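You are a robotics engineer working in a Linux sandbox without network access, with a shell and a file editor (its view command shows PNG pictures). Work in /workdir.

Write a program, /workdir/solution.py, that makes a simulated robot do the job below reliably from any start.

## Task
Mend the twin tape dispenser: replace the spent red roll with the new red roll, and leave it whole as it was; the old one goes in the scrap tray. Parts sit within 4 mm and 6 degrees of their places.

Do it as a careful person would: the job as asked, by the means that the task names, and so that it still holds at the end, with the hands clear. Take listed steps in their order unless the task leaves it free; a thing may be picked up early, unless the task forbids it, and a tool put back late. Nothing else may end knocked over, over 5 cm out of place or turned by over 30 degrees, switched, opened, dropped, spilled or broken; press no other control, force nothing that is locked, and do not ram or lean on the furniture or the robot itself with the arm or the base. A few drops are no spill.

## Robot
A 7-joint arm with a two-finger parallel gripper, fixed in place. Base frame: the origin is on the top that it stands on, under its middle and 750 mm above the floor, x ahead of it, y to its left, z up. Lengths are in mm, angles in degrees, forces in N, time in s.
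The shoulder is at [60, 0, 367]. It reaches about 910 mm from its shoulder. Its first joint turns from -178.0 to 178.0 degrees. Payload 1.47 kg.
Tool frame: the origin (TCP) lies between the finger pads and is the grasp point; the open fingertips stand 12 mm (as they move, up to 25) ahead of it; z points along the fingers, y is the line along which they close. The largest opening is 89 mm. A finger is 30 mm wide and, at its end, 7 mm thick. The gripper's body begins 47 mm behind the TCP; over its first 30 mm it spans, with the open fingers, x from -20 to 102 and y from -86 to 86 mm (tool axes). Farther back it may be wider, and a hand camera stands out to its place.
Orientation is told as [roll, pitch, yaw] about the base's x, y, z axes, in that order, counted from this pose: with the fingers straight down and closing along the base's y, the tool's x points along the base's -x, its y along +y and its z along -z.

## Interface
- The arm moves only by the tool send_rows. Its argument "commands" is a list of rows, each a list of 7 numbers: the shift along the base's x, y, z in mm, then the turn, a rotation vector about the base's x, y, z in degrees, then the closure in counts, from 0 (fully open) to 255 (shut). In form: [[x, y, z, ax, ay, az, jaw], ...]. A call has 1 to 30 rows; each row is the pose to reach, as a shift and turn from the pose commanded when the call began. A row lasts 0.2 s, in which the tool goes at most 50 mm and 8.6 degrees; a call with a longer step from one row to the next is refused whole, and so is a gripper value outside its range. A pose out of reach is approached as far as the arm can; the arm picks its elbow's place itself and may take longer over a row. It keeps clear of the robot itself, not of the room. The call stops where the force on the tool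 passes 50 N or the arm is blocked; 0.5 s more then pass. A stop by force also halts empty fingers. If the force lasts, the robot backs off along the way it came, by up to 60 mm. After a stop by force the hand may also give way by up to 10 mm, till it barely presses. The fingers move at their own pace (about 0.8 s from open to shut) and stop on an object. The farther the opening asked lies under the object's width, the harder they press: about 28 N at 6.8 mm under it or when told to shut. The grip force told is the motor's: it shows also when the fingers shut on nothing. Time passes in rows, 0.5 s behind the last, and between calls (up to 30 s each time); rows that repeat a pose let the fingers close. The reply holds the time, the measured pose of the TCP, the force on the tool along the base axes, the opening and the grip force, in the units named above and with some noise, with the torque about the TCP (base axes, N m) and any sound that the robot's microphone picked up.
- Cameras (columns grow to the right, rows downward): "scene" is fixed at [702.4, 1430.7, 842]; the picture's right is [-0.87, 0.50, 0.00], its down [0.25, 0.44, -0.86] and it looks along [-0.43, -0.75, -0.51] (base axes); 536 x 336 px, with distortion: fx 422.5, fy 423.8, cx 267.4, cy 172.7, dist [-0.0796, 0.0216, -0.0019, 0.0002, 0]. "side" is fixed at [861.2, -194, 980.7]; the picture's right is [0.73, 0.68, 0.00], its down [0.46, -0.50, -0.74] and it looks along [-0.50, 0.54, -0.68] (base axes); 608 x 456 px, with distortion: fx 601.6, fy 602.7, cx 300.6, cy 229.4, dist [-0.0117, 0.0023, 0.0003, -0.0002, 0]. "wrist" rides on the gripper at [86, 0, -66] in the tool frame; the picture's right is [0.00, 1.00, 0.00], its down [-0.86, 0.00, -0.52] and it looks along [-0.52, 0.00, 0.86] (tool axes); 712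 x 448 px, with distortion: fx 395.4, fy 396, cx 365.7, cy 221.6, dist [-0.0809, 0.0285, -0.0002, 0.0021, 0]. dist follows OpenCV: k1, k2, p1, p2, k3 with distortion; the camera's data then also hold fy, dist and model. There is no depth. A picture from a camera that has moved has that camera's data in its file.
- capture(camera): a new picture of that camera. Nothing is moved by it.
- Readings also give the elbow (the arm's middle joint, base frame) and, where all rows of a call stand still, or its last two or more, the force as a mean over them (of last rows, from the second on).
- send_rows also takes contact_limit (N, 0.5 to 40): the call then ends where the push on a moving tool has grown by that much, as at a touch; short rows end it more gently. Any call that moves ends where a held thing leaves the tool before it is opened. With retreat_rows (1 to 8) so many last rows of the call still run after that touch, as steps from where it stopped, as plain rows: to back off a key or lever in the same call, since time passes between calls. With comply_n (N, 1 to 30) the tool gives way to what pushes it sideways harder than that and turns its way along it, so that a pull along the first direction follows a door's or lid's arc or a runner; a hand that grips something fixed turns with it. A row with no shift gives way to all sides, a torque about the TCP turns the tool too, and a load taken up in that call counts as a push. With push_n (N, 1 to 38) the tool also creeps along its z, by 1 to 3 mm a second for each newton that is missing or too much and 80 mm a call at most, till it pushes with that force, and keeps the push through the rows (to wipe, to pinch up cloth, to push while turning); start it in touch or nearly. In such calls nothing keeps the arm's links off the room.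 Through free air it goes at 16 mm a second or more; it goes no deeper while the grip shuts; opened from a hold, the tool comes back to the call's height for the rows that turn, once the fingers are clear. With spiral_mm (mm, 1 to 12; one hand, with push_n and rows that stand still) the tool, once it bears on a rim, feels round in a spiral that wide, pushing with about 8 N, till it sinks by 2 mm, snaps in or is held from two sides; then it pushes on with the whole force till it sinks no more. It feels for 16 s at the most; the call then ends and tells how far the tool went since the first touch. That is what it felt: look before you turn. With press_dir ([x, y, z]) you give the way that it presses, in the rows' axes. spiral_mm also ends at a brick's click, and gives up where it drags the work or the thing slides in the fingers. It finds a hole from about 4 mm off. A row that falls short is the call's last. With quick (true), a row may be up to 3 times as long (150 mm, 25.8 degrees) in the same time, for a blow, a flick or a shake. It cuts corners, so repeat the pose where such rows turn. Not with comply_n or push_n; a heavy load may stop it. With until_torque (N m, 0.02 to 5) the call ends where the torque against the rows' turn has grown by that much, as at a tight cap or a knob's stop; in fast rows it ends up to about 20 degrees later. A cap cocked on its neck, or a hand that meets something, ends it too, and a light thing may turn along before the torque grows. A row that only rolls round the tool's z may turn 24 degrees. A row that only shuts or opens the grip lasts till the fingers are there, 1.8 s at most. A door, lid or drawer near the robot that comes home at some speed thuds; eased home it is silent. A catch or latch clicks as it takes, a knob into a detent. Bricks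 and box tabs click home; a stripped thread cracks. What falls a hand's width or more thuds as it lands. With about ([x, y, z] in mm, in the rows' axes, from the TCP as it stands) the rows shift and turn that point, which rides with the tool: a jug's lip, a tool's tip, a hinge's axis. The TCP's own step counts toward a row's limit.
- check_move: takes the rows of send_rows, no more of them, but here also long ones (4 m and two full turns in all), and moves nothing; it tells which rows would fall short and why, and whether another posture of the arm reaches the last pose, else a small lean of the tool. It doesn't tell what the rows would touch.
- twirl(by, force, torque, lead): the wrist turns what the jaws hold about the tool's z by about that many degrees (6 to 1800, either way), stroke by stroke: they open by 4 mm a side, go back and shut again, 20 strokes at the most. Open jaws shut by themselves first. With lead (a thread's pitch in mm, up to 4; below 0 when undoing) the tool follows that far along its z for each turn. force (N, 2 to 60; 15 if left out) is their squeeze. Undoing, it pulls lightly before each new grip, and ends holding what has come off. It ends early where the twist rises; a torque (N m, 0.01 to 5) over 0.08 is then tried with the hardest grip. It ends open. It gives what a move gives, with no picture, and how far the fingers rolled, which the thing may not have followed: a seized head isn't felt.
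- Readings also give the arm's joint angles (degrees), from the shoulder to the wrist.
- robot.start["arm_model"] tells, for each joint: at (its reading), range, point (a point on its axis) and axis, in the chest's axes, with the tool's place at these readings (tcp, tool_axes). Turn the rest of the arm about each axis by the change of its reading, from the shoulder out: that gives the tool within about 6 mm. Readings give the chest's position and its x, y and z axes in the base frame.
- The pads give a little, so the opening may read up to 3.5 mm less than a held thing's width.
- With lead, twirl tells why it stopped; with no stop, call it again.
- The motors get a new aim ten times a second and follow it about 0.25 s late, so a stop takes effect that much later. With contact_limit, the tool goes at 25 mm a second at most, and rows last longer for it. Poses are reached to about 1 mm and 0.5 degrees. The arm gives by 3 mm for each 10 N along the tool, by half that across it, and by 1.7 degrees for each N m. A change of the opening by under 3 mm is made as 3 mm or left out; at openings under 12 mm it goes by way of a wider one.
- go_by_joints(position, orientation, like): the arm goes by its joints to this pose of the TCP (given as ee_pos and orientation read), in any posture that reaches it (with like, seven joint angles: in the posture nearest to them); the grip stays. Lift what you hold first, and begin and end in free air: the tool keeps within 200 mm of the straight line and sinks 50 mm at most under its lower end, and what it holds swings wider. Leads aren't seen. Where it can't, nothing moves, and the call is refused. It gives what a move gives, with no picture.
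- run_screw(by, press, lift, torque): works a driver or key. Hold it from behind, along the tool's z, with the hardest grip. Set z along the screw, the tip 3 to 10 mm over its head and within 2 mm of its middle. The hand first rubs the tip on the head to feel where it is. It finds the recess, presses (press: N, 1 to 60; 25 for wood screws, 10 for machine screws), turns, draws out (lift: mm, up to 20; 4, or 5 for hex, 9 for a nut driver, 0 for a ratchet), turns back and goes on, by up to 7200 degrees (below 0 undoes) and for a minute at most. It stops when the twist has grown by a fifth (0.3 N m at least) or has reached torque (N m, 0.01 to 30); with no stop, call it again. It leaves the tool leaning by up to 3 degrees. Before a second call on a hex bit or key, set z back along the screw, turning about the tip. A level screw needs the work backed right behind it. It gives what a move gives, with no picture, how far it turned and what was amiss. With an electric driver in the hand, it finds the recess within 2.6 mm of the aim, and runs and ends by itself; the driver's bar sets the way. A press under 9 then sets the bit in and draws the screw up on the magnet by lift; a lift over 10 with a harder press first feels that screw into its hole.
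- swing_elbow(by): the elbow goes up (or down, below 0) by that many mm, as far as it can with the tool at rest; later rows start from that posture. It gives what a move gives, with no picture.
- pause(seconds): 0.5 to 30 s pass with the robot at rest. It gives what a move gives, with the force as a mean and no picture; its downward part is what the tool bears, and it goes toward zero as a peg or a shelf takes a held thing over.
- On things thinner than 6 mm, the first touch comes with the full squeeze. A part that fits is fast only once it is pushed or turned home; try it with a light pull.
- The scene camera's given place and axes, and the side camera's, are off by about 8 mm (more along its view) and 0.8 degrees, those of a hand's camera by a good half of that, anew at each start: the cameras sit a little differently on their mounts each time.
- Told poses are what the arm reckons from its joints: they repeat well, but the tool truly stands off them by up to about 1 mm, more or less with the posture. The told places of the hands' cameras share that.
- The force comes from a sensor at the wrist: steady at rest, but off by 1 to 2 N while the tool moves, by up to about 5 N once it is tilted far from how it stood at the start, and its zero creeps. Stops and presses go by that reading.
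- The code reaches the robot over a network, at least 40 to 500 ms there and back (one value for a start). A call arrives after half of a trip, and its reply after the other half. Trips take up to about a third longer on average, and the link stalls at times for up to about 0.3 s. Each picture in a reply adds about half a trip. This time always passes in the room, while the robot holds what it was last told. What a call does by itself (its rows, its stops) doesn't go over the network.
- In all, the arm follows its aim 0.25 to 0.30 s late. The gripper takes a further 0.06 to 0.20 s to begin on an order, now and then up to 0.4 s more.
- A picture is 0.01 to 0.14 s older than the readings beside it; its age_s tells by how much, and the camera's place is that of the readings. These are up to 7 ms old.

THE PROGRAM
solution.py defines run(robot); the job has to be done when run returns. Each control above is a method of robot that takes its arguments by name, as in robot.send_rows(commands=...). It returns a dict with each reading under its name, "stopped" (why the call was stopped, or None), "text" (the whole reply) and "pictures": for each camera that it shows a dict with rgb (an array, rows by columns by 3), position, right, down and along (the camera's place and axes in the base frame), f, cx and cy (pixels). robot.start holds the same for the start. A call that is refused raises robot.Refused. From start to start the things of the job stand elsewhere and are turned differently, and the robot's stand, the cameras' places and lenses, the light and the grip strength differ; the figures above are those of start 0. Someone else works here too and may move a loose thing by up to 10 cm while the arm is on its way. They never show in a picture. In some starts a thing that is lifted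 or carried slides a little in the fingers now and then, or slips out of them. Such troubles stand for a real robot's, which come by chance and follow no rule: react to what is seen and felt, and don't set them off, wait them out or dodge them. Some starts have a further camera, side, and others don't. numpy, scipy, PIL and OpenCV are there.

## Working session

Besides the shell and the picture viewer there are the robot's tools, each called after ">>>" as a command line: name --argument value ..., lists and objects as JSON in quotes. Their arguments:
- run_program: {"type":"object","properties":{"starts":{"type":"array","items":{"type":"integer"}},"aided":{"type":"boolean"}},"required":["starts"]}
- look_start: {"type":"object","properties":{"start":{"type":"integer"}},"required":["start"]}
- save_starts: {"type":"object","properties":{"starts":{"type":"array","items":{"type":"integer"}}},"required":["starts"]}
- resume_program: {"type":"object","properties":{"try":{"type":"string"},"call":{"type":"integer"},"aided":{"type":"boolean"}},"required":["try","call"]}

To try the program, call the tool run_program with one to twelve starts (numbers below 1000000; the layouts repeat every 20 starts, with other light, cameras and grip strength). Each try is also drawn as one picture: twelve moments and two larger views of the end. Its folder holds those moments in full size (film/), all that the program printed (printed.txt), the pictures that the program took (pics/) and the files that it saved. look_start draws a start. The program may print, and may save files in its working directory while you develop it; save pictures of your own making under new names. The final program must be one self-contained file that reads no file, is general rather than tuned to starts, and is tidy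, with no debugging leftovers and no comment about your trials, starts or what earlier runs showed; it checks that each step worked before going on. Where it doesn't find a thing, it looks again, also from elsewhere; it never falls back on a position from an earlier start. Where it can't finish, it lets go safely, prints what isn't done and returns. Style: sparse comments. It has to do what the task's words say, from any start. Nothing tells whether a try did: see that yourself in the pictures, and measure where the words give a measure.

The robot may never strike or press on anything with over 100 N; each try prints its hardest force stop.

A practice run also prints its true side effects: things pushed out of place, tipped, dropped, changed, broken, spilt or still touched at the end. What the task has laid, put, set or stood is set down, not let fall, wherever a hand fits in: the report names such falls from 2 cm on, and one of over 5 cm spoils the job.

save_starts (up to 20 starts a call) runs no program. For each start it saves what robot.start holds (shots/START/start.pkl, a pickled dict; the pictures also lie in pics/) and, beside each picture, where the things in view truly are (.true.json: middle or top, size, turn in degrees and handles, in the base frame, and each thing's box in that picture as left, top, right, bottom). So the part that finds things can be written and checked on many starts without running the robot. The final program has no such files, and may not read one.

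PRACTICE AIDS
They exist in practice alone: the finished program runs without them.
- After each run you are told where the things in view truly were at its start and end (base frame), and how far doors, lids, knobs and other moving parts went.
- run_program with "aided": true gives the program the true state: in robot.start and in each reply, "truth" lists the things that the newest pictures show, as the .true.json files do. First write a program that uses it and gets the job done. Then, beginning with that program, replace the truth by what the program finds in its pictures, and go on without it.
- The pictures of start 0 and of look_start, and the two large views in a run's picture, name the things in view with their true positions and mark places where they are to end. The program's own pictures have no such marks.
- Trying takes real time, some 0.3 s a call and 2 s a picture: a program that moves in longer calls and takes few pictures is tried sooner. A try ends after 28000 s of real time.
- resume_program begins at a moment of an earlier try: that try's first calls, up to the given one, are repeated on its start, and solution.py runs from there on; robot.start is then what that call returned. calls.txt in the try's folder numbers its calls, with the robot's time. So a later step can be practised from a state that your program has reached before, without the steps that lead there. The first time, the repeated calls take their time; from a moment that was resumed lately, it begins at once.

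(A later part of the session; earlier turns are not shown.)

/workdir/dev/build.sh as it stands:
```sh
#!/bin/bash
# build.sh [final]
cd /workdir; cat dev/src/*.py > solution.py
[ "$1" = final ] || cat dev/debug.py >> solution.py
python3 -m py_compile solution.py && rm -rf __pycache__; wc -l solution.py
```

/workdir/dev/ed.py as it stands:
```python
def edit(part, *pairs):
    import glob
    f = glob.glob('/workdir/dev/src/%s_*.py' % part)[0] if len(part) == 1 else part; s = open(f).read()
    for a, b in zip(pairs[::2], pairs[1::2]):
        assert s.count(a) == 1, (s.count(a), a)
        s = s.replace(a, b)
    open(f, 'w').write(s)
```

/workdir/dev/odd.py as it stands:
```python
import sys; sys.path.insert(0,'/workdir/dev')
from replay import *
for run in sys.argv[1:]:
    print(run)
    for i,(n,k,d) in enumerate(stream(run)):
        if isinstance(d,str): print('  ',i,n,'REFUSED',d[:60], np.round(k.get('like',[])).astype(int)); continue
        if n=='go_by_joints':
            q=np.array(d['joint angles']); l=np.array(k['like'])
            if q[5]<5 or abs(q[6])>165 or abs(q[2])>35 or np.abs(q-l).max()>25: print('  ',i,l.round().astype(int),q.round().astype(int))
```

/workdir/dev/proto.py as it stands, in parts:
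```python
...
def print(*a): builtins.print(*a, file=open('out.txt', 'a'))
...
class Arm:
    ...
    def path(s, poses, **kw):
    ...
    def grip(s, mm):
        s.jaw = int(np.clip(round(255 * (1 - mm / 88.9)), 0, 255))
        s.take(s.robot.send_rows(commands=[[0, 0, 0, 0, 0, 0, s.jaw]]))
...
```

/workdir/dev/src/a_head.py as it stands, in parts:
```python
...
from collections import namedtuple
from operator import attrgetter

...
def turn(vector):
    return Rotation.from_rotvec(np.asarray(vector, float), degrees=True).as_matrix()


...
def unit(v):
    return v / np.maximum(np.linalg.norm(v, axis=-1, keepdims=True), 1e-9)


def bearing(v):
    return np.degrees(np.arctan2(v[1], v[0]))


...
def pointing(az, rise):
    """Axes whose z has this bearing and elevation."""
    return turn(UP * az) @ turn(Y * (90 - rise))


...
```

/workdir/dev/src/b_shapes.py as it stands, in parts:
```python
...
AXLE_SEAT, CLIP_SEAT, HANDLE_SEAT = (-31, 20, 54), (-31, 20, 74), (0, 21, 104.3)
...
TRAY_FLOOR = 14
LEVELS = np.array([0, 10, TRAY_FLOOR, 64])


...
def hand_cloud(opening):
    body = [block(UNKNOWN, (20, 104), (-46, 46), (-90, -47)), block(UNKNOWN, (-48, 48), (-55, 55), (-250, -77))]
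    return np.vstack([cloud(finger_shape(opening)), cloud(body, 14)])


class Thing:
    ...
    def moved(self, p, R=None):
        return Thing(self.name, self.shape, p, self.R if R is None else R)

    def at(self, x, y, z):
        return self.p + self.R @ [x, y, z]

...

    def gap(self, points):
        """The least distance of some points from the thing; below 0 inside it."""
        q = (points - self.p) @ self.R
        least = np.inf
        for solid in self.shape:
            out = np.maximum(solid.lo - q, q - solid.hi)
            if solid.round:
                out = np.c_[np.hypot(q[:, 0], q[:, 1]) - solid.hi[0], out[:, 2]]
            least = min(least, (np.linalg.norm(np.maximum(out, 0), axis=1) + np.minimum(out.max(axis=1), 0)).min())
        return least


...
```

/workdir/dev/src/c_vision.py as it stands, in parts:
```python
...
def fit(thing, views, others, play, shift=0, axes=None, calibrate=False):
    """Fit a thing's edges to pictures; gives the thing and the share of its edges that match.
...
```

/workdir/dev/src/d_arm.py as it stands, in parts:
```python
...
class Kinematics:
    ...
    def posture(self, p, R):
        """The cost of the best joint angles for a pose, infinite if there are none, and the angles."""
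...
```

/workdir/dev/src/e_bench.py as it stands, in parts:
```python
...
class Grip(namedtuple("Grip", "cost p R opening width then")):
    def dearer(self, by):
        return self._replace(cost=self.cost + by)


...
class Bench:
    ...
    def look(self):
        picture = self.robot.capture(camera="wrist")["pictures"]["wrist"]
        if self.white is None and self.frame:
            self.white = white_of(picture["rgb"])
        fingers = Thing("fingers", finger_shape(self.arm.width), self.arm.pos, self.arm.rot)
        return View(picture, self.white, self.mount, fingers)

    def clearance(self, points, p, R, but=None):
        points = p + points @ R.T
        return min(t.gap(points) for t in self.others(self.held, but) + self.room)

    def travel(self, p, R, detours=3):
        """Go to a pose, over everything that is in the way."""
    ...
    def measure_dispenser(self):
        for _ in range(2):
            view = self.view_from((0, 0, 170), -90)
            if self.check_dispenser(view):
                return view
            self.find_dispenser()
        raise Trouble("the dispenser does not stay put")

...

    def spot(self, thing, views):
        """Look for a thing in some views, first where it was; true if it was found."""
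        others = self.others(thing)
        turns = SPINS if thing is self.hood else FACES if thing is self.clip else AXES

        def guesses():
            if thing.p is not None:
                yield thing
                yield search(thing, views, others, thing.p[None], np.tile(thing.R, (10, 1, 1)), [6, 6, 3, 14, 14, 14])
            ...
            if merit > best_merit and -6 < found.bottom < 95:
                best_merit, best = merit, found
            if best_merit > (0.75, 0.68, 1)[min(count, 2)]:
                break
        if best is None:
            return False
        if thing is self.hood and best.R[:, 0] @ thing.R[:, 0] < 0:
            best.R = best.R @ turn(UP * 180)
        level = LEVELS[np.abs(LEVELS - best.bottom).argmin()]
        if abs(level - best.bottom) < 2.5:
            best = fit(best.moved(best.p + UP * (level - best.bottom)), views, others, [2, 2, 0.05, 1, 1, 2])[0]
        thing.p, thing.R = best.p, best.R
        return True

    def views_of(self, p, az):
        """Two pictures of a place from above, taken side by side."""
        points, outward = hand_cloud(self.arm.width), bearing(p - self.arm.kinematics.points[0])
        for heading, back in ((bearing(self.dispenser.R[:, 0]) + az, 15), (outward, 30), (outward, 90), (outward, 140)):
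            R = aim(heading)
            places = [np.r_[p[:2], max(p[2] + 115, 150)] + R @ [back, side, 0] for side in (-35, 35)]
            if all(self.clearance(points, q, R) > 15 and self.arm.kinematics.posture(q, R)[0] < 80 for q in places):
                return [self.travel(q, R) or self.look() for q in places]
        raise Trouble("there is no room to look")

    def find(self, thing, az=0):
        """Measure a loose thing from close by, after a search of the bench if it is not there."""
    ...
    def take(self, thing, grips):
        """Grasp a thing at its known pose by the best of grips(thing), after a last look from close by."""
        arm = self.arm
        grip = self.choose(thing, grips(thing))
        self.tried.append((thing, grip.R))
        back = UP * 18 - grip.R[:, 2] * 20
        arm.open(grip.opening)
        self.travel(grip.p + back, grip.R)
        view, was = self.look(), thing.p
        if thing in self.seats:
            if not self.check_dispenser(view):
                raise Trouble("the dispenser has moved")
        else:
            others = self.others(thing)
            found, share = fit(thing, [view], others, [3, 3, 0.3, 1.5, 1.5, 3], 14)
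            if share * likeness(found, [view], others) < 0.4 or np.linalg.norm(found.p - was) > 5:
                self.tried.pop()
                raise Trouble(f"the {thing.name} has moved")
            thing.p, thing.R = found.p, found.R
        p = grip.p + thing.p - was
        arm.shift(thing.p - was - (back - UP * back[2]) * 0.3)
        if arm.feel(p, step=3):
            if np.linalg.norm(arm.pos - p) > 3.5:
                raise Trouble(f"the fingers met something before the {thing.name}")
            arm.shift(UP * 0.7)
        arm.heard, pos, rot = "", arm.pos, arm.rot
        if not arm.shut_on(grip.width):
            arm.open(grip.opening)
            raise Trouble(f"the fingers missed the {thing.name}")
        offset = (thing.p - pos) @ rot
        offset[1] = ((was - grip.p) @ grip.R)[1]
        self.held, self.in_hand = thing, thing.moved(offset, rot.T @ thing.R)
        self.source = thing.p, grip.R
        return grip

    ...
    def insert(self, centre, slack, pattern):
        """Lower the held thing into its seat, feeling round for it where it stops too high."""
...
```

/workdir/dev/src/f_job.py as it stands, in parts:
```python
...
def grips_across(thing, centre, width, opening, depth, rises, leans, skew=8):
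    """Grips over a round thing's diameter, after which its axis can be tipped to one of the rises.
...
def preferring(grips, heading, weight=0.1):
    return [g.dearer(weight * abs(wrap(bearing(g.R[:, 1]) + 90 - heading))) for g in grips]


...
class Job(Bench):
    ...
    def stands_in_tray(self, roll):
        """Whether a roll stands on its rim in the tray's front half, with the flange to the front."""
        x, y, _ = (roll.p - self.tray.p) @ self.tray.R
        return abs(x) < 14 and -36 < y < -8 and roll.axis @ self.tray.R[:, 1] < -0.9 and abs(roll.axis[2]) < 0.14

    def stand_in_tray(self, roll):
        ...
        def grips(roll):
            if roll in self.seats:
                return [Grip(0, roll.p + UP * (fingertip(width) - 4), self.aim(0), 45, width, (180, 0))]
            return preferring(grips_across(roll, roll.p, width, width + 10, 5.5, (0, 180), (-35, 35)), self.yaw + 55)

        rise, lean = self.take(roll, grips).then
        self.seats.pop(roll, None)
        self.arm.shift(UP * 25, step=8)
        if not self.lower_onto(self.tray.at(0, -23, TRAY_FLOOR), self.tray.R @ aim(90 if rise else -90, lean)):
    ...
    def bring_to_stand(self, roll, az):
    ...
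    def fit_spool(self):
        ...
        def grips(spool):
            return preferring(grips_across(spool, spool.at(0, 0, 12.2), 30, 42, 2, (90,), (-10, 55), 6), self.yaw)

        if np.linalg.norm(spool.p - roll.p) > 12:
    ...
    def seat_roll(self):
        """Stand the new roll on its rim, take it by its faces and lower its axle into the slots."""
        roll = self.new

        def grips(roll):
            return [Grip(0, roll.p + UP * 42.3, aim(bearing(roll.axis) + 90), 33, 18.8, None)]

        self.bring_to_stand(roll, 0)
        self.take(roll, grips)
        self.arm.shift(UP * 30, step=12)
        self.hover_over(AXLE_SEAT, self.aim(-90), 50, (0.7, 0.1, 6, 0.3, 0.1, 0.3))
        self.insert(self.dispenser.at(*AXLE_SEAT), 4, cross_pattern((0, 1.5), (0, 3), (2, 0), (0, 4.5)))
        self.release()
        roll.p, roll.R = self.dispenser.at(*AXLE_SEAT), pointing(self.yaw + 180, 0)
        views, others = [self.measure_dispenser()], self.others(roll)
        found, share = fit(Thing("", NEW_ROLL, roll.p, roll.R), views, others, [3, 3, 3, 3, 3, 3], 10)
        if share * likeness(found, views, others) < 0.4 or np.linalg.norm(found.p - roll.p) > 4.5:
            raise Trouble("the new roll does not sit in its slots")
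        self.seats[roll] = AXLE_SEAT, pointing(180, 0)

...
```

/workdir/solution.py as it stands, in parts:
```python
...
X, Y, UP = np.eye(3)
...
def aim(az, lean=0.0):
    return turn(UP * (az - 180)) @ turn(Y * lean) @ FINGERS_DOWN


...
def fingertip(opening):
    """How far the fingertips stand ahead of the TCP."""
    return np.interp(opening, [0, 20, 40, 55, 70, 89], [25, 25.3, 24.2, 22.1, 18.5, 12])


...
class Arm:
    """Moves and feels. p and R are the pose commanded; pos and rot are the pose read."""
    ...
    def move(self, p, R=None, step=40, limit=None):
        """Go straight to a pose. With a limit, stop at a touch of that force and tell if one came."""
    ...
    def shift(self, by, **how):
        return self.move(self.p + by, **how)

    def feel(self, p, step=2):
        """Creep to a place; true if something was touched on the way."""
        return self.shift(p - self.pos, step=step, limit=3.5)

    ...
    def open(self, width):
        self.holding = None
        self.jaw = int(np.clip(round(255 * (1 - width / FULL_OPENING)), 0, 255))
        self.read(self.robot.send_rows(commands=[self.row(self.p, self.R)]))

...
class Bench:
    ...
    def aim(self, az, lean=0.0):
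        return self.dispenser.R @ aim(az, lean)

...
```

```bash
cd /workdir; sed -n '/FREE_SPOOL/,/FIT_SPOOL/p' runs/032_start123/out.txt | cut -c1-190; python3 dev/odd.py 032_start106 032_start120 032_start123 | head -30
```

```text
FREE_SPOOL 66 110.4
   69 116.5 check_dispenser True rise 90 err [ 0.4  0.8 -0. ] tilt 0 [1.0]
   70 116.5 choose az 0 lean 0 then [180   0]
   74 123.9 check_dispenser True .] rise 90 err [0.1 0.3 0. ] tilt 0 [0.86]
   76 129.6 feel True short [0.3 0.4 1.2] f [ 0.1 -0.3  0.5]
   78 132.3 take [ 0.1  0.  22.6] spent roll at [-31.  20.  54.] rise 0 err [0.1 0.3 0. ] tilt 90 w 36.9 [0.86]
       80 135.5 ['stopped in row 2: the held thing left the tool; the commanded pose is now the measured one'] [-0.1, -0.3, 0.3]
!! TROUBLE 80 135.5 the part slipped out of the fingers ['free_spool', 'bring_to_stand', 'stand_in_tray', 'lower_onto', 'travel', 'move', 'read', 'halt']
   85 143.5 spot True spent roll at [-31.6  19.6  53.9] rise 3 err [-0.5 -0.2 -0.1] tilt 90 [1.0, 0.86, 0.2, 0.75]
   86 143.5 choose az -179 lean 0 then [ 0.  -3.2]
   91 155.2 feel True short [ 0.3 -0.4 10.3] f [-0.5 -0.6  0.6]
!! TROUBLE 91 155.2 the fingers met something before the spent roll ['free_spool', 'bring_to_stand', 'stand_in_tray', 'take']
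   96 162.1 spot True spent roll at [-31.5  19.   54.6] rise 3 err [-0.3 -0.7  0.6] tilt 90 [0.75, 0.8, 0.8, 0.75]
   97 162.1 choose az 1 lean 0 then [180.    2.7]
   102 172.9 feel True short [ 0.6 -0.1  9.8] f [-0.3 -0.9  0.8]
!! TROUBLE 102 172.9 the fingers met something before the spent roll ['free_spool', 'bring_to_stand', 'stand_in_tray', 'take']
   107 179.8 spot True spent roll at [-31.5  18.7  55.1] rise 3 err [-0.4 -1.   1.1] tilt 90 [0.75, 0.9, 0.76, 0.82]
   108 179.8 choose az -179 lean 0 then [ 0.  -2.5]
   113 191.4 feel True short [0.  0.4 1.3] f [ 0.  -0.4  0.6]
   115 194.1 take [ 1.5 -0.  21.3] spent roll at [-32.   19.3  55.1] rise 2 err [-0.9 -0.5  1.1] tilt 90 w 36.9 [0.81]
   120 203.6 check_hold [ 0.4  0.1 19.8] spent roll at [162.8 -12.9  69.2] rise -1 err [-0.1  0.4 -0.8] tilt 88 [0.82, 0.81, 0.76]
   122 210.6 feel True short [ 0.2  0.6 11.5] f [-0.4 -0.3  0.9]
   128 217.4 spot True spent roll at [163.3 -12.9  32.5] rise 1 err [ 0.5 -0.6 -0.5] tilt 90 [0.81, 0.76, 0.97, 0.96]
   129 217.4 choose az -90 lean -38 then None
   135 229.3 take [-5.3  0.  20.1] spent roll at [163.1 -12.4  32.5] rise 0 err [ 0.2 -0.1 -0.5] tilt 90 w 36.9 [0.78]
   141 239.4 check_hold [-5.1 -0.  19.5] spent roll at [162.5  46.6  73.1] rise 89 err [ 0.7 -0.1  0.1] tilt 180 [0.96, 0.78, 0.82]
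       143 246.3 ['heard: pop'] [-0.5, -0.3, 0.2]
   143 246.3 feel True short [ 0.3 -0.6 11.9] f [-0.5 -0.3  0.2]
   144 247.4 press True [ 568.3 -214.4   54.1]
   145 250.6 feel True short [-0.1  0.   3.1] f [-0.7 -0.1  1.1]
FIT_SPOOL 147 253.9
032_start106
   5 [-54 -27  39 139  24  57 108] [-53 -26  38 139  23  56 109]
032_start120
032_start123
```

```bash
cd /workdir; python3 dev/replay.py 032_start123 72 92 | grep -v go_by | cut -c1-200; python3 dev/show.py 032_start123 2 1.2 74 89 
```

```text
73 send_rows 4 rows -> [  0.   0. -20.   0.   0.   0. 126.] {'contact_limit': 5} | 123.9 [380.0, -229.4, 112.5] [-0.3, -0.2, 0.2] 45.2  
74 capture {'camera': 'wrist'} | None None None None  
75 send_rows 1 rows -> [ -0.3  -0.6   0.    0.    0.    0.  126. ] {} | 125.8 [379.3, -230.1, 112.7] [-0.3, -0.3, 0.1] 45.2  
76 send_rows 13 rows -> [ -0.2   0.4 -38.3   0.    0.    0.  126. ] {'contact_limit': 3.5} | 129.6 [379.4, -229.3, 75.6] [0.1, -0.3, 0.5] 45.2 stopped in row 13: the force on the tool changed by as mu
77 send_rows 1 rows -> [  0.    0.    0.7   0.    0.    0.  126. ] {} | 130.8 [379.1, -229.5, 76.6] [-0.2, -0.3, 0.0] 45.2  
78 send_rows 1 rows -> [  0.   0.   0.   0.   0.   0. 255.] {} | 132.3 [379.2, -229.5, 76.6] [-0.2, -0.2, 0.1] 36.9  
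79 send_rows 4 rows -> [  0.   0.  25.   0.   0.   0. 255.] {} | 134.0 [378.9, -229.6, 101.7] [-0.3, -0.2, 0.0] 36.9  
80 send_rows 2 rows -> [  0.    0.   48.6   0.    0.    0.  255. ] {} | 135.5 [378.8, -229.1, 150.5] [-0.1, -0.3, 0.3] 0.0 stopped in row 2: the held thing left the tool; the commande 
81 pause {'seconds': 2} | 138.4 [378.9, -229.2, 150.5] [-0.2, -0.3, 0.2] 0.0  
83 capture {'camera': 'wrist'} | None None None None  
85 capture {'camera': 'wrist'} | None None None None  
86 check_move 2 rows -> [ 36.9  14.1 -82.2   0.    0.  -88.6 255. ] {} | None None None None  
87 send_rows 1 rows -> [  0.   0.   0.   0.   0.   0. 121.] {} | 147.2 [343.8, -244.0, 149.7] [-0.3, -0.2, 0.2] 46.7  
89 capture {'camera': 'wrist'} | None None None None  
90 send_rows 1 rows -> [  0.5  -0.1   0.1   0.    0.    0.  121. ] {} | 152.0 [381.0, -230.4, 111.1] [-0.2, -0.2, 0.4] 46.7  
91 send_rows 13 rows -> [  0.3   0.2 -38.3   0.    0.    0.  121. ] {'contact_limit': 3.5} | 155.2 [381.6, -230.6, 83.1] [-0.5, -0.6, 0.6] 46.7 stopped in row 11: the force on the tool changed by as m
92 send_rows 4 rows -> [  0.   0.  40.   0.   0.   0. 121.] {} | 156.9 [381.3, -230.2, 123.3] [-0.4, -0.2, 0.4] 46.7  
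stop: end 90
```

View /tmp/m.png

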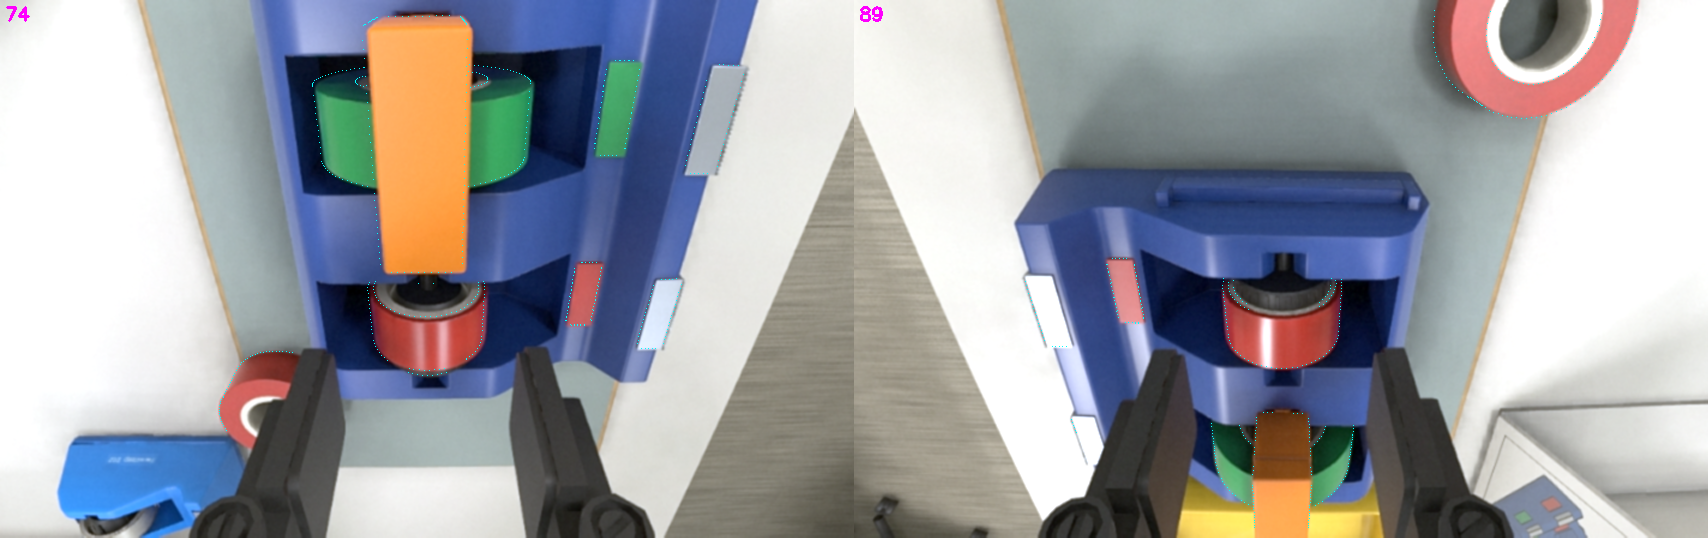

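```bash
cd /workdir; cat dev/src/[a-d]*.py > solution.py; cat >> solution.py <<'E'
def run(robot):
    np.set_printoptions(precision=1, suppress=True, linewidth=200)
    a = Arm(robot); a.R = aim(0); a.jaw = 126
    for w, dy in ((45, 0), (41, 0), (45, -2.5), (48, -3.5), (41, -1)):
        a.move(np.array([379, -230 + dy, 92.])); a.open(w)
        t = a.feel(np.array([379, -230 + dy, 60.]), step=2); print(w, dy, a.width, t, 'tip z', a.pos[2] - fingertip(w), a.pos, a.force)
        a.shift(UP * 15)
E
```

```text
(no output)
```

>>> resume_program --try "032_start123" --call 75 --aided true

```text
start 123: the program ran to its end; ended at 162 s after 20 calls; force stops 0; side effects: none; picture: runs/033_start123/film.png
truly, at the start (base frame, mm): ribbed spool middle [441.0, -230.0, 54.0], turned -30.0 degrees; ribbed spool middle [379.0, -230.0, 54.0], turned -27.0 degrees; green roll middle [441.0, -230.0, 54.0], turned -30.0 degrees; spool clip middle [441.0, -230.0, 74.0], turned 0.0 degrees; red roll middle [296.0, -156.0, 20.0], turned 178.0 degrees; spool clip middle [379.0, -230.0, 74.0], turned 0.0 degrees; dust hood middle [410.0, -229.0, 77.0], turned 0.0 degrees; spent red roll middle [379.0, -230.0, 54.0], turned -27.0 degrees; scrap tray top [572.0, -240.0, 14.0], turned 0.0 degrees
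truly, at the end (base frame, mm): ribbed spool middle [441.0, -230.0, 54.0], turned -88.0 degrees; ribbed spool middle [379.0, -230.0, 54.0], turned 83.0 degrees; green roll middle [441.0, -230.0, 54.0], turned -88.0 degrees; spool clip middle [441.0, -230.0, 74.0], turned 0.0 degrees; red roll middle [296.0, -156.0, 20.0], turned 178.0 degrees; spool clip middle [710.0, -310.0, 25.0], turned -155.0 degrees; dust hood middle [685.0, -188.0, 35.0], turned 90.0 degrees; spent red roll middle [379.0, -230.0, 54.0], turned 83.0 degrees; scrap tray top [572.0, -240.0, 14.0], turned 0.0 degrees; twin tape dispenser middle [410.0, -250.0, 37.0], turned 0.0 degrees; tape work board middle [430.0, -230.0, 5.0], turned 0.0 degrees; scrap tray middle [572.0, -240.0, 24.0], turned 0.0 degrees; tape dispenser middle [224.0, -66.0, 22.0], turned 1.0 degrees; nearly used-up tape roll middle [221.0, -52.0, 33.0], turned 16.0 degrees; full tape roll middle [393.0, 17.0, 6.0], turned 0.0 degrees; tape dispenser leaflet middle [692.0, -9.0, 133.0], turned 2.0 degrees
truly, parts that move: top pedestal drawer slides from 0 (shut) to 405 (open) mm: 0 at the start, 0 to 0 on the way, 0 at the end; cable hatch flap turns from 0 (shut) to 100 (open) degrees: 37 at the start, 37 to 37 on the way, 37 at the end
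45 0 45.2 True tip z 52.400000000000006 [ 379.4 -230.4   75.9] [-0.2 -0.2  0.9]
41 0 41.0 True tip z 40.44 [ 379.4 -230.3   64.5] [-0.1 -1.2 -0.5]
45 -2.5 45.2 True tip z 52.2 [ 379.  -232.4   75.7] [ 0.  -0.5  0.7]
48 -3.5 48.3 True tip z 52.32000000000001 [ 379.1 -233.7   75.4] [-0.2 -0.4  0.8]
41 -1 41.0 False tip z 36.34 [ 379.1 -230.6   60.4] [-0.1 -0.3  0.2]
```

```bash
cd /workdir; cat > /tmp/e.py <<'E'
import sys; sys.path.insert(0,'dev')
from ed import edit
edit('b','''LEVELS = np.array([0, 10, TRAY_FLOOR, 64])
''','''LEVELS = (0, 10, 64)
''','''    def gap(self, points):''','''    def squared(self):
        """The thing set exactly on the face or rim that it nearly rests on, or None."""
        up = self.R[2]
        sides = [*np.eye(3), *-np.eye(3)] + [unit(up * [1, 1, 0])] * self.shape[0].round
        side = max(sides, key=up.dot)
        if side @ up > 0.993:
            return self.moved(self.p, turn(np.degrees(np.cross(self.R @ side, UP))) @ self.R)
        return None

    def gap(self, points):''')
edit('e','''        level = LEVELS[np.abs(LEVELS - best.bottom).argmin()]
        if abs(level - best.bottom) < 2.5:
            best = fit(best.moved(best.p + UP * (level - best.bottom)), views, others, [2, 2, 0.05, 1, 1, 2])[0]
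''','''        square = best.squared()
        rest, tilt = (square, 0.02) if square else (best, 1)
        level = TRAY_FLOOR if self.over_tray(rest) else min(LEVELS, key=lambda z: abs(z - rest.bottom))
        if abs(level - rest.bottom) < 4.5:
            best = fit(rest.moved(rest.p + UP * (level - rest.bottom)), views, others, [3, 3, 0.02, tilt, tilt, 3], 4)[0]
''','''    def spot(self, thing, views):''','''    def over_tray(self, thing):
        return (np.abs((thing.p - self.tray.p) @ self.tray.R)[:2] < [42, 62]).all()

    def spot(self, thing, views):''',
'''        points, outward = hand_cloud(self.arm.width), bearing(p - self.arm.kinematics.points[0])
        for heading, back in ((bearing(self.dispenser.R[:, 0]) + az, 15), (outward, 30), (outward, 90), (outward, 140)):
            R = aim(heading)
            places = [np.r_[p[:2], max(p[2] + 115, 150)] + R @ [back, side, 0] for side in (-35, 35)]
            if all(self.clearance(points, q, R) > 15 and self.arm.kinematics.posture(q, R)[0] < 80 for q in places):
                return [self.travel(q, R) or self.look() for q in places]
''','''        points, posture = hand_cloud(self.arm.width), self.arm.kinematics.posture
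        for lean, swerve in product((0, -18, -35), (0, 45, -45, 90, -90, 135, -135, 180)):
            R = self.aim(az + swerve, lean)
            places = [p + R @ [15, side, min(-115, p[2] - 150)] for side in (-35, 35)]
            if all(self.clearance(points, q, R) > 15 and posture(q, R)[0] < 80 for q in places):
                return [self.travel(q, R) or self.look() for q in places]
''','''        view, was = self.look(), thing.p
''','''        view, was, axes = self.look(), thing.p, grip.R.T @ thing.R
''','[3, 3, 0.3, 1.5, 1.5, 3], 14)','[3, 3, 0.3, 0.3, 0.3, 3], 14)','''            thing.p, thing.R = found.p, found.R
        p = grip.p''','''            thing.p = found.p
        p = grip.p''','thing.moved(offset, rot.T @ thing.R)','thing.moved(offset, axes)',
'''        arm.heard, pos, rot = "", arm.pos, arm.rot
''','''        arm.heard, pos = "", arm.pos
''','offset = (thing.p - pos) @ rot','offset = (thing.p - pos) @ grip.R')
edit('a','from operator','from itertools import product\nfrom operator')
edit('f','''            if roll in self.seats:
                return [Grip(0, roll.p + UP * (fingertip(width) - 4), self.aim(0), 45, width, (180, 0))]
''','''            if roll in self.seats:
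                return [Grip(0, roll.at(0, 0, 0) + UP * (fingertip(width) - 10), self.aim(0), 41, width, (180, 0))]
''','''            if roll in self.seats:
                self.measure_dispenser()
            else:
                self.find(roll, az)
                if self.stands_in_tray(roll):
                    return
''','''            if roll not in self.seats:
                self.find(roll, az)
                if self.stands_in_tray(roll):
                    return
                if np.linalg.norm(roll.p - self.dispenser.at(*AXLE_SEAT)) < 4 and roll.axis @ self.dispenser.R[:, 0] < -0.98:
                    self.seats[roll] = AXLE_SEAT, pointing(180, 0)
                    if roll is self.new:
                        return
            if roll in self.seats:
                self.measure_dispenser()
''','''        self.bring_to_stand(roll, 0)
''','''        self.bring_to_stand(roll, 0)
        if roll in self.seats:
            return
''','''            x, y, _ = (roll.p - self.tray.p) @ self.tray.R
            if abs(x) < 40 and abs(y) < 60 and roll.bottom < TRAY_FLOOR + 4:
''','''            if self.over_tray(roll) and roll.bottom < TRAY_FLOOR + 4:
''','''            return preferring(grips_across(spool, spool.at(0, 0, 12.2), 30, 42, 2, (90,), (-10, 55), 6), self.yaw)
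''','''            both = [g.dearer(-depth) for depth in (2, 7)
                    for g in grips_across(spool, spool.at(0, 0, 12.2), 30, 42, depth, (90,), (-10, 55), 6)]
            return preferring(both, self.yaw)
''', 'roll.at(0, 0, 0) + UP','roll.p + UP')
E
python3 /tmp/e.py; dev/build.sh
```

```text
1453 solution.py
```

>>> run_program --starts '[106,123,128,133]' --aided true

```text
start 106: the program ran to its end; ended at 442 s after 296 calls; force stops 0; side effects: none; picture: runs/034_start106/film.png
truly, at the start (base frame, mm): ribbed spool middle [441.0, -30.0, 54.0], turned -26.0 degrees; ribbed spool middle [379.0, -30.0, 54.0], turned -23.0 degrees; green roll middle [441.0, -30.0, 54.0], turned -26.0 degrees; spool clip middle [441.0, -30.0, 74.0], turned 0.0 degrees; red roll middle [295.0, -97.0, 20.0], turned 78.0 degrees; spool clip middle [379.0, -30.0, 74.0], turned 0.0 degrees; dust hood middle [410.0, -29.0, 77.0], turned 0.0 degrees; spent red roll middle [379.0, -30.0, 54.0], turned -23.0 degrees; scrap tray top [572.0, -40.0, 14.0], turned 0.0 degrees; twin tape dispenser middle [410.0, -50.0, 37.0], turned 0.0 degrees; tape work board middle [430.0, -30.0, 5.0], turned 0.0 degrees; scrap tray middle [572.0, -40.0, 24.0], turned 0.0 degrees
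truly, at the end (base frame, mm): ribbed spool middle [440.0, -29.0, 54.0], turned 88.0 degrees; ribbed spool middle [378.0, -29.0, 54.0], turned 91.0 degrees; green roll middle [440.0, -29.0, 54.0], turned 88.0 degrees; spool clip middle [440.0, -29.0, 74.0], turned 0.0 degrees; red roll middle [378.0, -29.0, 54.0], turned -89.0 degrees; spool clip middle [378.0, -29.0, 74.0], turned 0.0 degrees; dust hood middle [409.0, -28.0, 77.0], turned 0.0 degrees; spent red roll middle [572.0, -3.0, 24.0], turned 60.0 degrees; scrap tray top [572.0, -40.0, 14.0], turned 0.0 degrees; twin tape dispenser middle [409.0, -49.0, 37.0], turned 0.0 degrees; tape work board middle [430.0, -30.0, 5.0], turned 0.0 degrees; scrap tray middle [572.0, -40.0, 24.0], turned 0.0 degrees; tape spool middle [224.0, 148.0, 33.0], turned 28.0 degrees; nearly used-up tape roll middle [221.0, 148.0, 33.0], turned 16.0 degrees; tape dispenser middle [224.0, 134.0, 22.0], turned 1.0 degrees; full tape roll middle [393.0, 217.0, 6.0], turned 0.0 degrees
truly, parts that move: top pedestal drawer slides from 0 (shut) to 405 (open) mm: 0 at the start, 0 to 0 on the way, 0 at the end; cable hatch flap turns from 0 (shut) to 100 (open) degrees: 37 at the start, 37 to 37 on the way, 37 at the end
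free_spool: the fingers met something before the spent roll
free_spool: the fingers met something before the spent roll
The new red roll is in, clip and hood are back on, and the spent roll is in the tray.

start 123: the program ran to its end; ended at 216 s after 126 calls; force stops 0; side effects: none; picture: runs/034_start123/film.png
truly, at the start (base frame, mm): ribbed spool middle [441.0, -230.0, 54.0], turned -30.0 degrees; ribbed spool middle [379.0, -230.0, 54.0], turned -27.0 degrees; green roll middle [441.0, -230.0, 54.0], turned -30.0 degrees; spool clip middle [441.0, -230.0, 74.0], turned 0.0 degrees; red roll middle [296.0, -156.0, 20.0], turned 178.0 degrees; spool clip middle [379.0, -230.0, 74.0], turned 0.0 degrees; dust hood middle [410.0, -229.0, 77.0], turned 0.0 degrees; spent red roll middle [379.0, -230.0, 54.0], turned -27.0 degrees; scrap tray top [572.0, -240.0, 14.0], turned 0.0 degrees
truly, at the end (base frame, mm): ribbed spool middle [441.0, -230.0, 54.0], turned 79.0 degrees; ribbed spool middle [379.0, -230.0, 54.0], turned 86.0 degrees; green roll middle [441.0, -230.0, 54.0], turned 79.0 degrees; spool clip middle [441.0, -230.0, 74.0], turned 0.0 degrees; red roll middle [296.0, -156.0, 20.0], turned 178.0 degrees; spool clip middle [711.0, -309.0, 25.0], turned -155.0 degrees; dust hood middle [685.0, -188.0, 35.0], turned 90.0 degrees; spent red roll middle [379.0, -230.0, 54.0], turned 86.0 degrees; scrap tray top [572.0, -240.0, 14.0], turned 0.0 degrees; twin tape dispenser middle [410.0, -250.0, 37.0], turned 0.0 degrees; tape work board middle [430.0, -230.0, 5.0], turned 0.0 degrees; scrap tray middle [572.0, -240.0, 24.0], turned 0.0 degrees; tape dispenser middle [224.0, -66.0, 22.0], turned 1.0 degrees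; tape spool middle [224.0, -52.0, 33.0], turned 28.0 degrees; nearly used-up tape roll middle [221.0, -52.0, 33.0], turned 16.0 degrees; full tape roll middle [393.0, 17.0, 6.0], turned 0.0 degrees
truly, parts that move: top pedestal drawer slides from 0 (shut) to 405 (open) mm: 0 at the start, 0 to 0 on the way, 0 at the end; cable hatch flap turns from 0 (shut) to 100 (open) degrees: 37 at the start, 37 to 37 on the way, 37 at the end
free_spool: the fingers met something before the spent roll
free_spool: the fingers met something before the spent roll
free_spool: the fingers met something before the spent roll
free_spool: the fingers met something before the spent roll
free_spool: the fingers met something before the spent roll
free_spool: the fingers met something before the spent roll
Stopped, since the fingers met something before the spent roll. Not done: take the spent roll off its spool; click the new roll onto the spool; seat the new roll; put the clip back; leave the spent roll in the tray; put the hood back; bring the hand clear.

start 128: the program ran to its end; ended at 196 s after 127 calls; force stops 0; side effects: none; picture: runs/034_start128/film.png
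truly, at the start (base frame, mm): ribbed spool middle [391.0, 20.0, 54.0], turned -25.0 degrees; ribbed spool middle [329.0, 20.0, 54.0], turned -24.0 degrees; green roll middle [391.0, 20.0, 54.0], turned -25.0 degrees; spool clip middle [391.0, 20.0, 74.0], turned 0.0 degrees; red roll middle [263.0, 123.0, 17.0], turned 114.0 degrees; spool clip middle [329.0, 20.0, 74.0], turned 0.0 degrees; dust hood middle [360.0, 21.0, 77.0], turned 0.0 degrees; spent red roll middle [329.0, 20.0, 54.0], turned -24.0 degrees; scrap tray top [522.0, 10.0, 14.0], turned 0.0 degrees
truly, at the end (base frame, mm): ribbed spool middle [328.0, 20.0, 54.0], turned 90.0 degrees; green roll middle [390.0, 21.0, 54.0], turned 90.0 degrees; spool clip middle [390.0, 21.0, 74.0], turned 0.0 degrees; red roll middle [263.0, 123.0, 17.0], turned 114.0 degrees; spool clip middle [659.0, -60.0, 25.0], turned -154.0 degrees; dust hood middle [635.0, 63.0, 35.0], turned 90.0 degrees; spent red roll middle [328.0, 20.0, 54.0], turned 90.0 degrees; scrap tray top [522.0, 10.0, 14.0], turned 0.0 degrees; twin tape dispenser middle [359.0, 1.0, 37.0], turned 0.0 degrees; tape work board middle [380.0, 20.0, 5.0], turned 0.0 degrees; scrap tray middle [522.0, 10.0, 24.0], turned 0.0 degrees; tape dispenser middle [174.0, 184.0, 22.0], turned 1.0 degrees; tape spool middle [174.0, 198.0, 33.0], turned 28.0 degrees; nearly used-up tape roll middle [171.0, 198.0, 33.0], turned 16.0 degrees; full tape roll middle [343.0, 267.0, 6.0], turned 0.0 degrees; blue cleaning cloth middle [646.0, 37.0, -147.0], its own corners [[520.0, -106.0, -147.0], [779.0, -92.0, -147.0], [768.0, 171.0, -147.0], [509.0, 156.0, -146.0]], 100% lying open
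truly, parts that move: top pedestal drawer slides from 0 (shut) to 405 (open) mm: 0 at the start, 0 to 0 on the way, 0 at the end; cable hatch flap turns from 0 (shut) to 100 (open) degrees: 37 at the start, 37 to 37 on the way, 37 at the end
free_spool: the fingers met something before the spent roll
free_spool: the fingers met something before the spent roll
free_spool: the fingers met something before the spent roll
free_spool: the fingers met something before the spent roll
free_spool: the fingers met something before the spent roll
free_spool: the fingers met something before the spent roll
Stopped, since the fingers met something before the spent roll. Not done: take the spent roll off its spool; click the new roll onto the spool; seat the new roll; put the clip back; leave the spent roll in the tray; put the hood back; bring the hand clear.

start 133: the program ran to its end; ended at 184 s after 128 calls; force stops 0; side effects: none; picture: runs/034_start133/film.png
truly, at the start (base frame, mm): green roll middle [230.0, 391.0, 54.0], turned 67.0 degrees; spool clip middle [230.0, 391.0, 74.0], turned 90.0 degrees; red roll middle [215.0, 168.0, 16.0], turned -87.0 degrees; spool clip middle [230.0, 329.0, 74.0], turned 90.0 degrees; dust hood middle [229.0, 360.0, 77.0], turned 90.0 degrees; spent red roll middle [230.0, 329.0, 54.0], turned 67.0 degrees; scrap tray top [240.0, 522.0, 14.0], turned 90.0 degrees; twin tape dispenser middle [250.0, 360.0, 37.0], turned 90.0 degrees; tape work board middle [230.0, 380.0, 5.0], turned 90.0 degrees; scrap tray middle [240.0, 522.0, 24.0], turned 90.0 degrees
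truly, at the end (base frame, mm): ribbed spool middle [229.0, 390.0, 54.0], turned 177.0 degrees; ribbed spool middle [229.0, 328.0, 54.0], turned 178.0 degrees; green roll middle [229.0, 390.0, 54.0], turned 177.0 degrees; spool clip middle [229.0, 390.0, 74.0], turned 90.0 degrees; red roll middle [215.0, 168.0, 16.0], turned -87.0 degrees; spool clip middle [308.0, 661.0, 25.0], turned -64.0 degrees; dust hood middle [187.0, 636.0, 35.0], turned -180.0 degrees; spent red roll middle [229.0, 328.0, 54.0], turned 178.0 degrees; scrap tray top [240.0, 522.0, 14.0], turned 90.0 degrees; twin tape dispenser middle [249.0, 359.0, 37.0], turned 90.0 degrees; tape work board middle [230.0, 380.0, 5.0], turned 90.0 degrees; scrap tray middle [240.0, 522.0, 24.0], turned 90.0 degrees; tape dispenser middle [66.0, 174.0, 22.0], turned 91.0 degrees; tape spool middle [51.0, 174.0, 33.0], turned 118.0 degrees; nearly used-up tape roll middle [51.0, 171.0, 33.0], turned 106.0 degrees; full tape roll middle [-17.0, 343.0, 6.0], turned 90.0 degrees
truly, parts that move: top pedestal drawer slides from 0 (shut) to 405 (open) mm: 0 at the start, 0 to 0 on the way, 0 at the end; cable hatch flap turns from 0 (shut) to 100 (open) degrees: 37 at the start, 37 to 37 on the way, 37 at the end
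free_spool: the fingers met something before the spent roll
free_spool: the fingers met something before the spent roll
free_spool: the fingers met something before the spent roll
free_spool: the fingers met something before the spent roll
free_spool: the fingers met something before the spent roll
free_spool: the fingers met something before the spent roll
Stopped, since the fingers met something before the spent roll. Not done: take the spent roll off its spool; click the new roll onto the spool; seat the new roll; put the clip back; leave the spent roll in the tray; put the hood back; bring the hand clear.
```

```bash
cd /workdir; for s in 106 123 128 133; do echo $s; sed -n '/FREE_SPOOL/,/FIT_SPOOL/p' runs/034_start$s/out.txt | grep 'feel\|take \[' | head -6| cut -c1-120; done; python3 dev/replay.py 034_start123 73 86 | grep 'send_rows' | cut -c1-170;  python3 dev/replay.py 033 0 30 2>/dev/null | head -3; cat runs/033_start123/calls.txt | head -30 | cut -c1-150
```

```text
106
   76 108.3 feel True short [0.7 0.4 7.7] f [-0.2 -0.3  0.1]
   86 122.2 feel True short [ 0.8 -0.   7.7] f [ 0.1 -0.4  1.1]
   96 136.7 feel True short [-0.1 -0.2  0.9] f [ 0.1 -1.2 -0.4]
   98 138.6 take [ 0.1  0.  16.3] spent roll at [-31.  20.  54.] rise 0 err [-0.3 -0.7  0. ] tilt 90 w 36.8 [0.83]
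   105 152.9 feel True short [-0.1 -0.  12.8] f [ 0.  -0.4  0.4]
   119 171.2 take [-5. -0. 20.] spent roll at [164.  -14.5  32.6] rise 0 err [ 0.  -0.7  0.6] tilt 90 w 36.8 [0.83]
123
   75 128.4 feel True short [-0.2 -0.4  7.7] f [-0.1 -0.3  0.7]
   85 145.5 feel True short [-0.4 -0.5  7.9] f [ 0.  -0.3  0.5]
   95 162.6 feel True short [0.4 0.1 7.7] f [-0.1 -0.2  0.6]
   105 179.7 feel True short [-0.4 -0.1  7.8] f [-0.1 -0.5  0.9]
   115 196.9 feel True short [ 0.3 -0.5  7.8] f [-0.1 -0.2  0.9]
   125 214.1 feel True short [ 0.3 -0.6  7.9] f [ 0.  -0.4  1. ]
128
   76 118.2 feel True short [0.2 0.1 7.8] f [-0.1 -0.2  0.1]
   86 133.3 feel True short [-0.3 -0.1  7.8] f [-0.6  0.2  0.6]
   96 148.5 feel True short [-0.5  0.3  7.8] f [-0.4  0.2  0.3]
   106 163.5 feel True short [ 0.1 -0.2  7.7] f [-0.4 -0.3  0.3]
   116 178.9 feel True short [-0.5 -0.3  7.9] f [-1.1  0.4  1.3]
   126 194.2 feel True short [ 0.3 -0.3  7.8] f [-0.5 -0.3  0.2]
133
   77 111.3 feel True short [ 0.5 -0.3  8. ] f [ 0.4 -0.2  1. ]
   87 125.5 feel True short [-0.  -0.   7.9] f [ 0.5 -0.4  0.9]
   97 139.8 feel True short [ 0.5 -0.2  7.8] f [0.6 0.  0.6]
   107 154.0 feel True short [ 0.2 -0.4  7.8] f [ 0.  -0.4  1.2]
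   117 168.2 feel True short [0.5 0.2 7.7] f [0.3 0.1 0.2]
   127 182.4 feel True short [ 0.5 -0.2  7.8] f [0.1 0.2 0.5]
74 send_rows 1 rows -> [ -0.2  -0.5   0.    0.    0.    0.  137. ] {} | 125.1 [378.8, -229.9, 106.3] [-0.1, -0.1, 0.0] 41.0  
75 send_rows 13 rows -> [  0.2   0.1 -37.9   0.    0.    0.  137. ] {'contact_limit': 3.5} | 128.4 [378.8, -230.2, 76.1] [-0.1, -0.3, 0.7] 41.0 stopped in row 12: the for
76 send_rows 4 rows -> [  0.   0.  40.   0.   0.   0. 137.] {} | 130.2 [378.7, -229.5, 115.7] [0.0, -0.1, 0.1] 41.0  
80 send_rows 1 rows -> [  0.   0.   0.   0.   0.   0. 137.] {} | 135.4 [410.0, -249.8, 170.1] [-0.1, -0.1, 0.2] 41.0  
82 send_rows 5 rows -> [  0.   0. -20.   0.   0.   0. 137.] {'contact_limit': 5} | 140.3 [379.5, -229.5, 106.2] [-0.3, -0.1, 0.1] 41.0  
84 send_rows 1 rows -> [ -0.   -0.3   0.    0.    0.    0.  137. ] {} | 142.1 [379.4, -229.5, 106.3] [-0.2, -0.3, 0.1] 41.0  
85 send_rows 13 rows -> [ -0.4  -0.3 -37.9   0.    0.    0.  137. ] {'contact_limit': 3.5} | 145.5 [378.6, -230.3, 76.3] [0.0, -0.3, 0.5] 41.0 stopped in row 12: the forc
86 send_rows 4 rows -> [  0.   0.  40.   0.   0.   0. 137.] {} | 147.2 [378.9, -229.7, 115.9] [-0.3, -0.2, 0.0] 41.0  
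1 0.9 s send_rows
2 1.4 s capture
3 2.0 s capture
4 2.6 s capture
5 5.0 s go_by_joints
6 5.4 s capture
7 9.2 s go_by_joints
8 12.2 s go_by_joints
9 12.6 s capture
10 14.6 s go_by_joints
11 15.0 s capture
12 18.2 s go_by_joints
13 18.6 s capture
14 21.4 s go_by_joints
15 21.8 s capture
16 23.6 s go_by_joints
17 24.1 s capture
18 26.7 s go_by_joints
19 27.2 s capture
20 29.8 s go_by_joints
21 30.1 s capture
22 32.6 s go_by_joints
23 33.1 s capture
24 34.7 s go_by_joints
25 35.1 s capture
26 37.7 s go_by_joints
27 38.2 s capture
28 38.9 s check_move
29 40.6 s send_rows
30 41.9 s go_by_joints
```

```bash
cd /workdir; cat dev/src/[a-d]*.py > solution.py; cat >> solution.py <<'E'
def run(robot):
    np.set_printoptions(precision=1, suppress=True, linewidth=200)
    a = Arm(robot); a.R = aim(0); a.jaw = 126
    def where():
        print('  in hand', [np.array(t['centre']) - a.pos for t in robot.capture(camera='wrist')['truth'] if t['name'] == 'spent red roll'], a.width)
    for w, dy in ((41, -3), (41, -2.3), (41, -0.7), (41, -1.5)):
        a.move(np.array([379, -230 + dy, 92.])); a.open(w)
        t = a.feel(np.array([379, -230 + dy, 68.]), step=3); print(w, dy, a.width, t, 'tip z', a.pos[2] - fingertip(w), a.pos, a.force)
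        if dy != -1.5: a.shift(UP * 15)
    a.open(0); print(a.force); a.shift(UP * 25, step=8); where(); a.shift(UP * 48.6, step=25); where()
    a.shift(X * 100); where(); a.shift(X * 60); where()
E
```

```text
(no output)
```

>>> resume_program --try "032_start123" --call 75 --aided true

```text
start 123: the program ran to its end; ended at 159 s after 24 calls; force stops 0; side effects: spent roll is still touched; picture: runs/035_start123/film.png
truly, at the start (base frame, mm): ribbed spool middle [441.0, -230.0, 54.0], turned -30.0 degrees; ribbed spool middle [379.0, -230.0, 54.0], turned -27.0 degrees; green roll middle [441.0, -230.0, 54.0], turned -30.0 degrees; spool clip middle [441.0, -230.0, 74.0], turned 0.0 degrees; red roll middle [296.0, -156.0, 20.0], turned 178.0 degrees; spool clip middle [379.0, -230.0, 74.0], turned 0.0 degrees; dust hood middle [410.0, -229.0, 77.0], turned 0.0 degrees; spent red roll middle [379.0, -230.0, 54.0], turned -27.0 degrees; scrap tray top [572.0, -240.0, 14.0], turned 0.0 degrees
truly, at the end (base frame, mm): ribbed spool middle [441.0, -230.0, 54.0], turned 75.0 degrees; ribbed spool middle [539.0, -231.0, 127.0], turned -90.0 degrees; green roll middle [441.0, -230.0, 54.0], turned 75.0 degrees; spool clip middle [441.0, -230.0, 74.0], turned 0.0 degrees; red roll middle [296.0, -156.0, 20.0], turned 178.0 degrees; spool clip middle [710.0, -310.0, 25.0], turned -155.0 degrees; dust hood middle [685.0, -188.0, 35.0], turned 90.0 degrees; spent red roll middle [539.0, -231.0, 127.0], turned -90.0 degrees; scrap tray top [572.0, -240.0, 14.0], turned 0.0 degrees; scrap tray middle [572.0, -240.0, 24.0], turned 0.0 degrees; twin tape dispenser middle [410.0, -250.0, 37.0], turned 0.0 degrees; tape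 work board middle [430.0, -230.0, 5.0], turned 0.0 degrees; tape dispenser leaflet middle [692.0, -9.0, 133.0], turned 2.0 degrees; full tape roll middle [393.0, 17.0, 6.0], turned 0.0 degrees; tape dispenser middle [224.0, -66.0, 22.0], turned 1.0 degrees; top pedestal drawer middle [695.0, -185.0, -246.0], slid to 0.0 (shut 0.0, open 405.0)
truly, parts that move: top pedestal drawer slides from 0 (shut) to 405 (open) mm: 0 at the start, 0 to 0 on the way, 0 at the end
41 -3 41.0 False tip z 43.53999999999999 [ 379.1 -232.4   67.6] [-0.2 -0.3  0.1]
41 -2.3 41.0 False tip z 44.64 [ 379.6 -232.5   68.7] [-0.2 -0.3  0.2]
41 -0.7 41.0 False tip z 43.64 [ 379.2 -230.6   67.7] [ 0.1 -0.1  0.2]
41 -1.5 41.0 False tip z 44.239999999999995 [ 379.  -231.2   68.3] [-0.3 -0.3  0.2]
[0.1 2.1 0.7]
  in hand [array([  1.1,   0.1, -14. ])] 36.9
  in hand [array([  1.2,  -0.4, -14.4])] 36.9
  in hand [array([  0.3,   0.1, -14.6])] 36.9
  in hand [array([  0.7,  -0.1, -14.7])] 36.9
```

```bash
cd /workdir; cat > /tmp/e.py <<'E'
import sys; sys.path.insert(0,'dev')
from ed import edit
edit('f','''                return [Grip(0, roll.p + UP * (fingertip(width) - 10), self.aim(0), 41, width, (180, 0))]
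''','''                clear_of_back_wall = roll.p + self.dispenser.R @ [0, -1.8, fingertip(width) - 10]
                return [Grip(0, clear_of_back_wall, self.aim(0), 41, width, (180, 0))]
''')
edit('e','''        offset = (thing.p - pos) @ grip.R
        offset[1] = ((was - grip.p) @ grip.R)[1]
        self.held, self.in_hand = thing, thing.moved(offset, axes)
''','''        self.held, self.in_hand = thing, thing.moved((thing.p - pos) @ grip.R * [1, 0, 1], axes)
''')
E
python3 /tmp/e.py; dev/build.sh
```

```text
1452 solution.py
```

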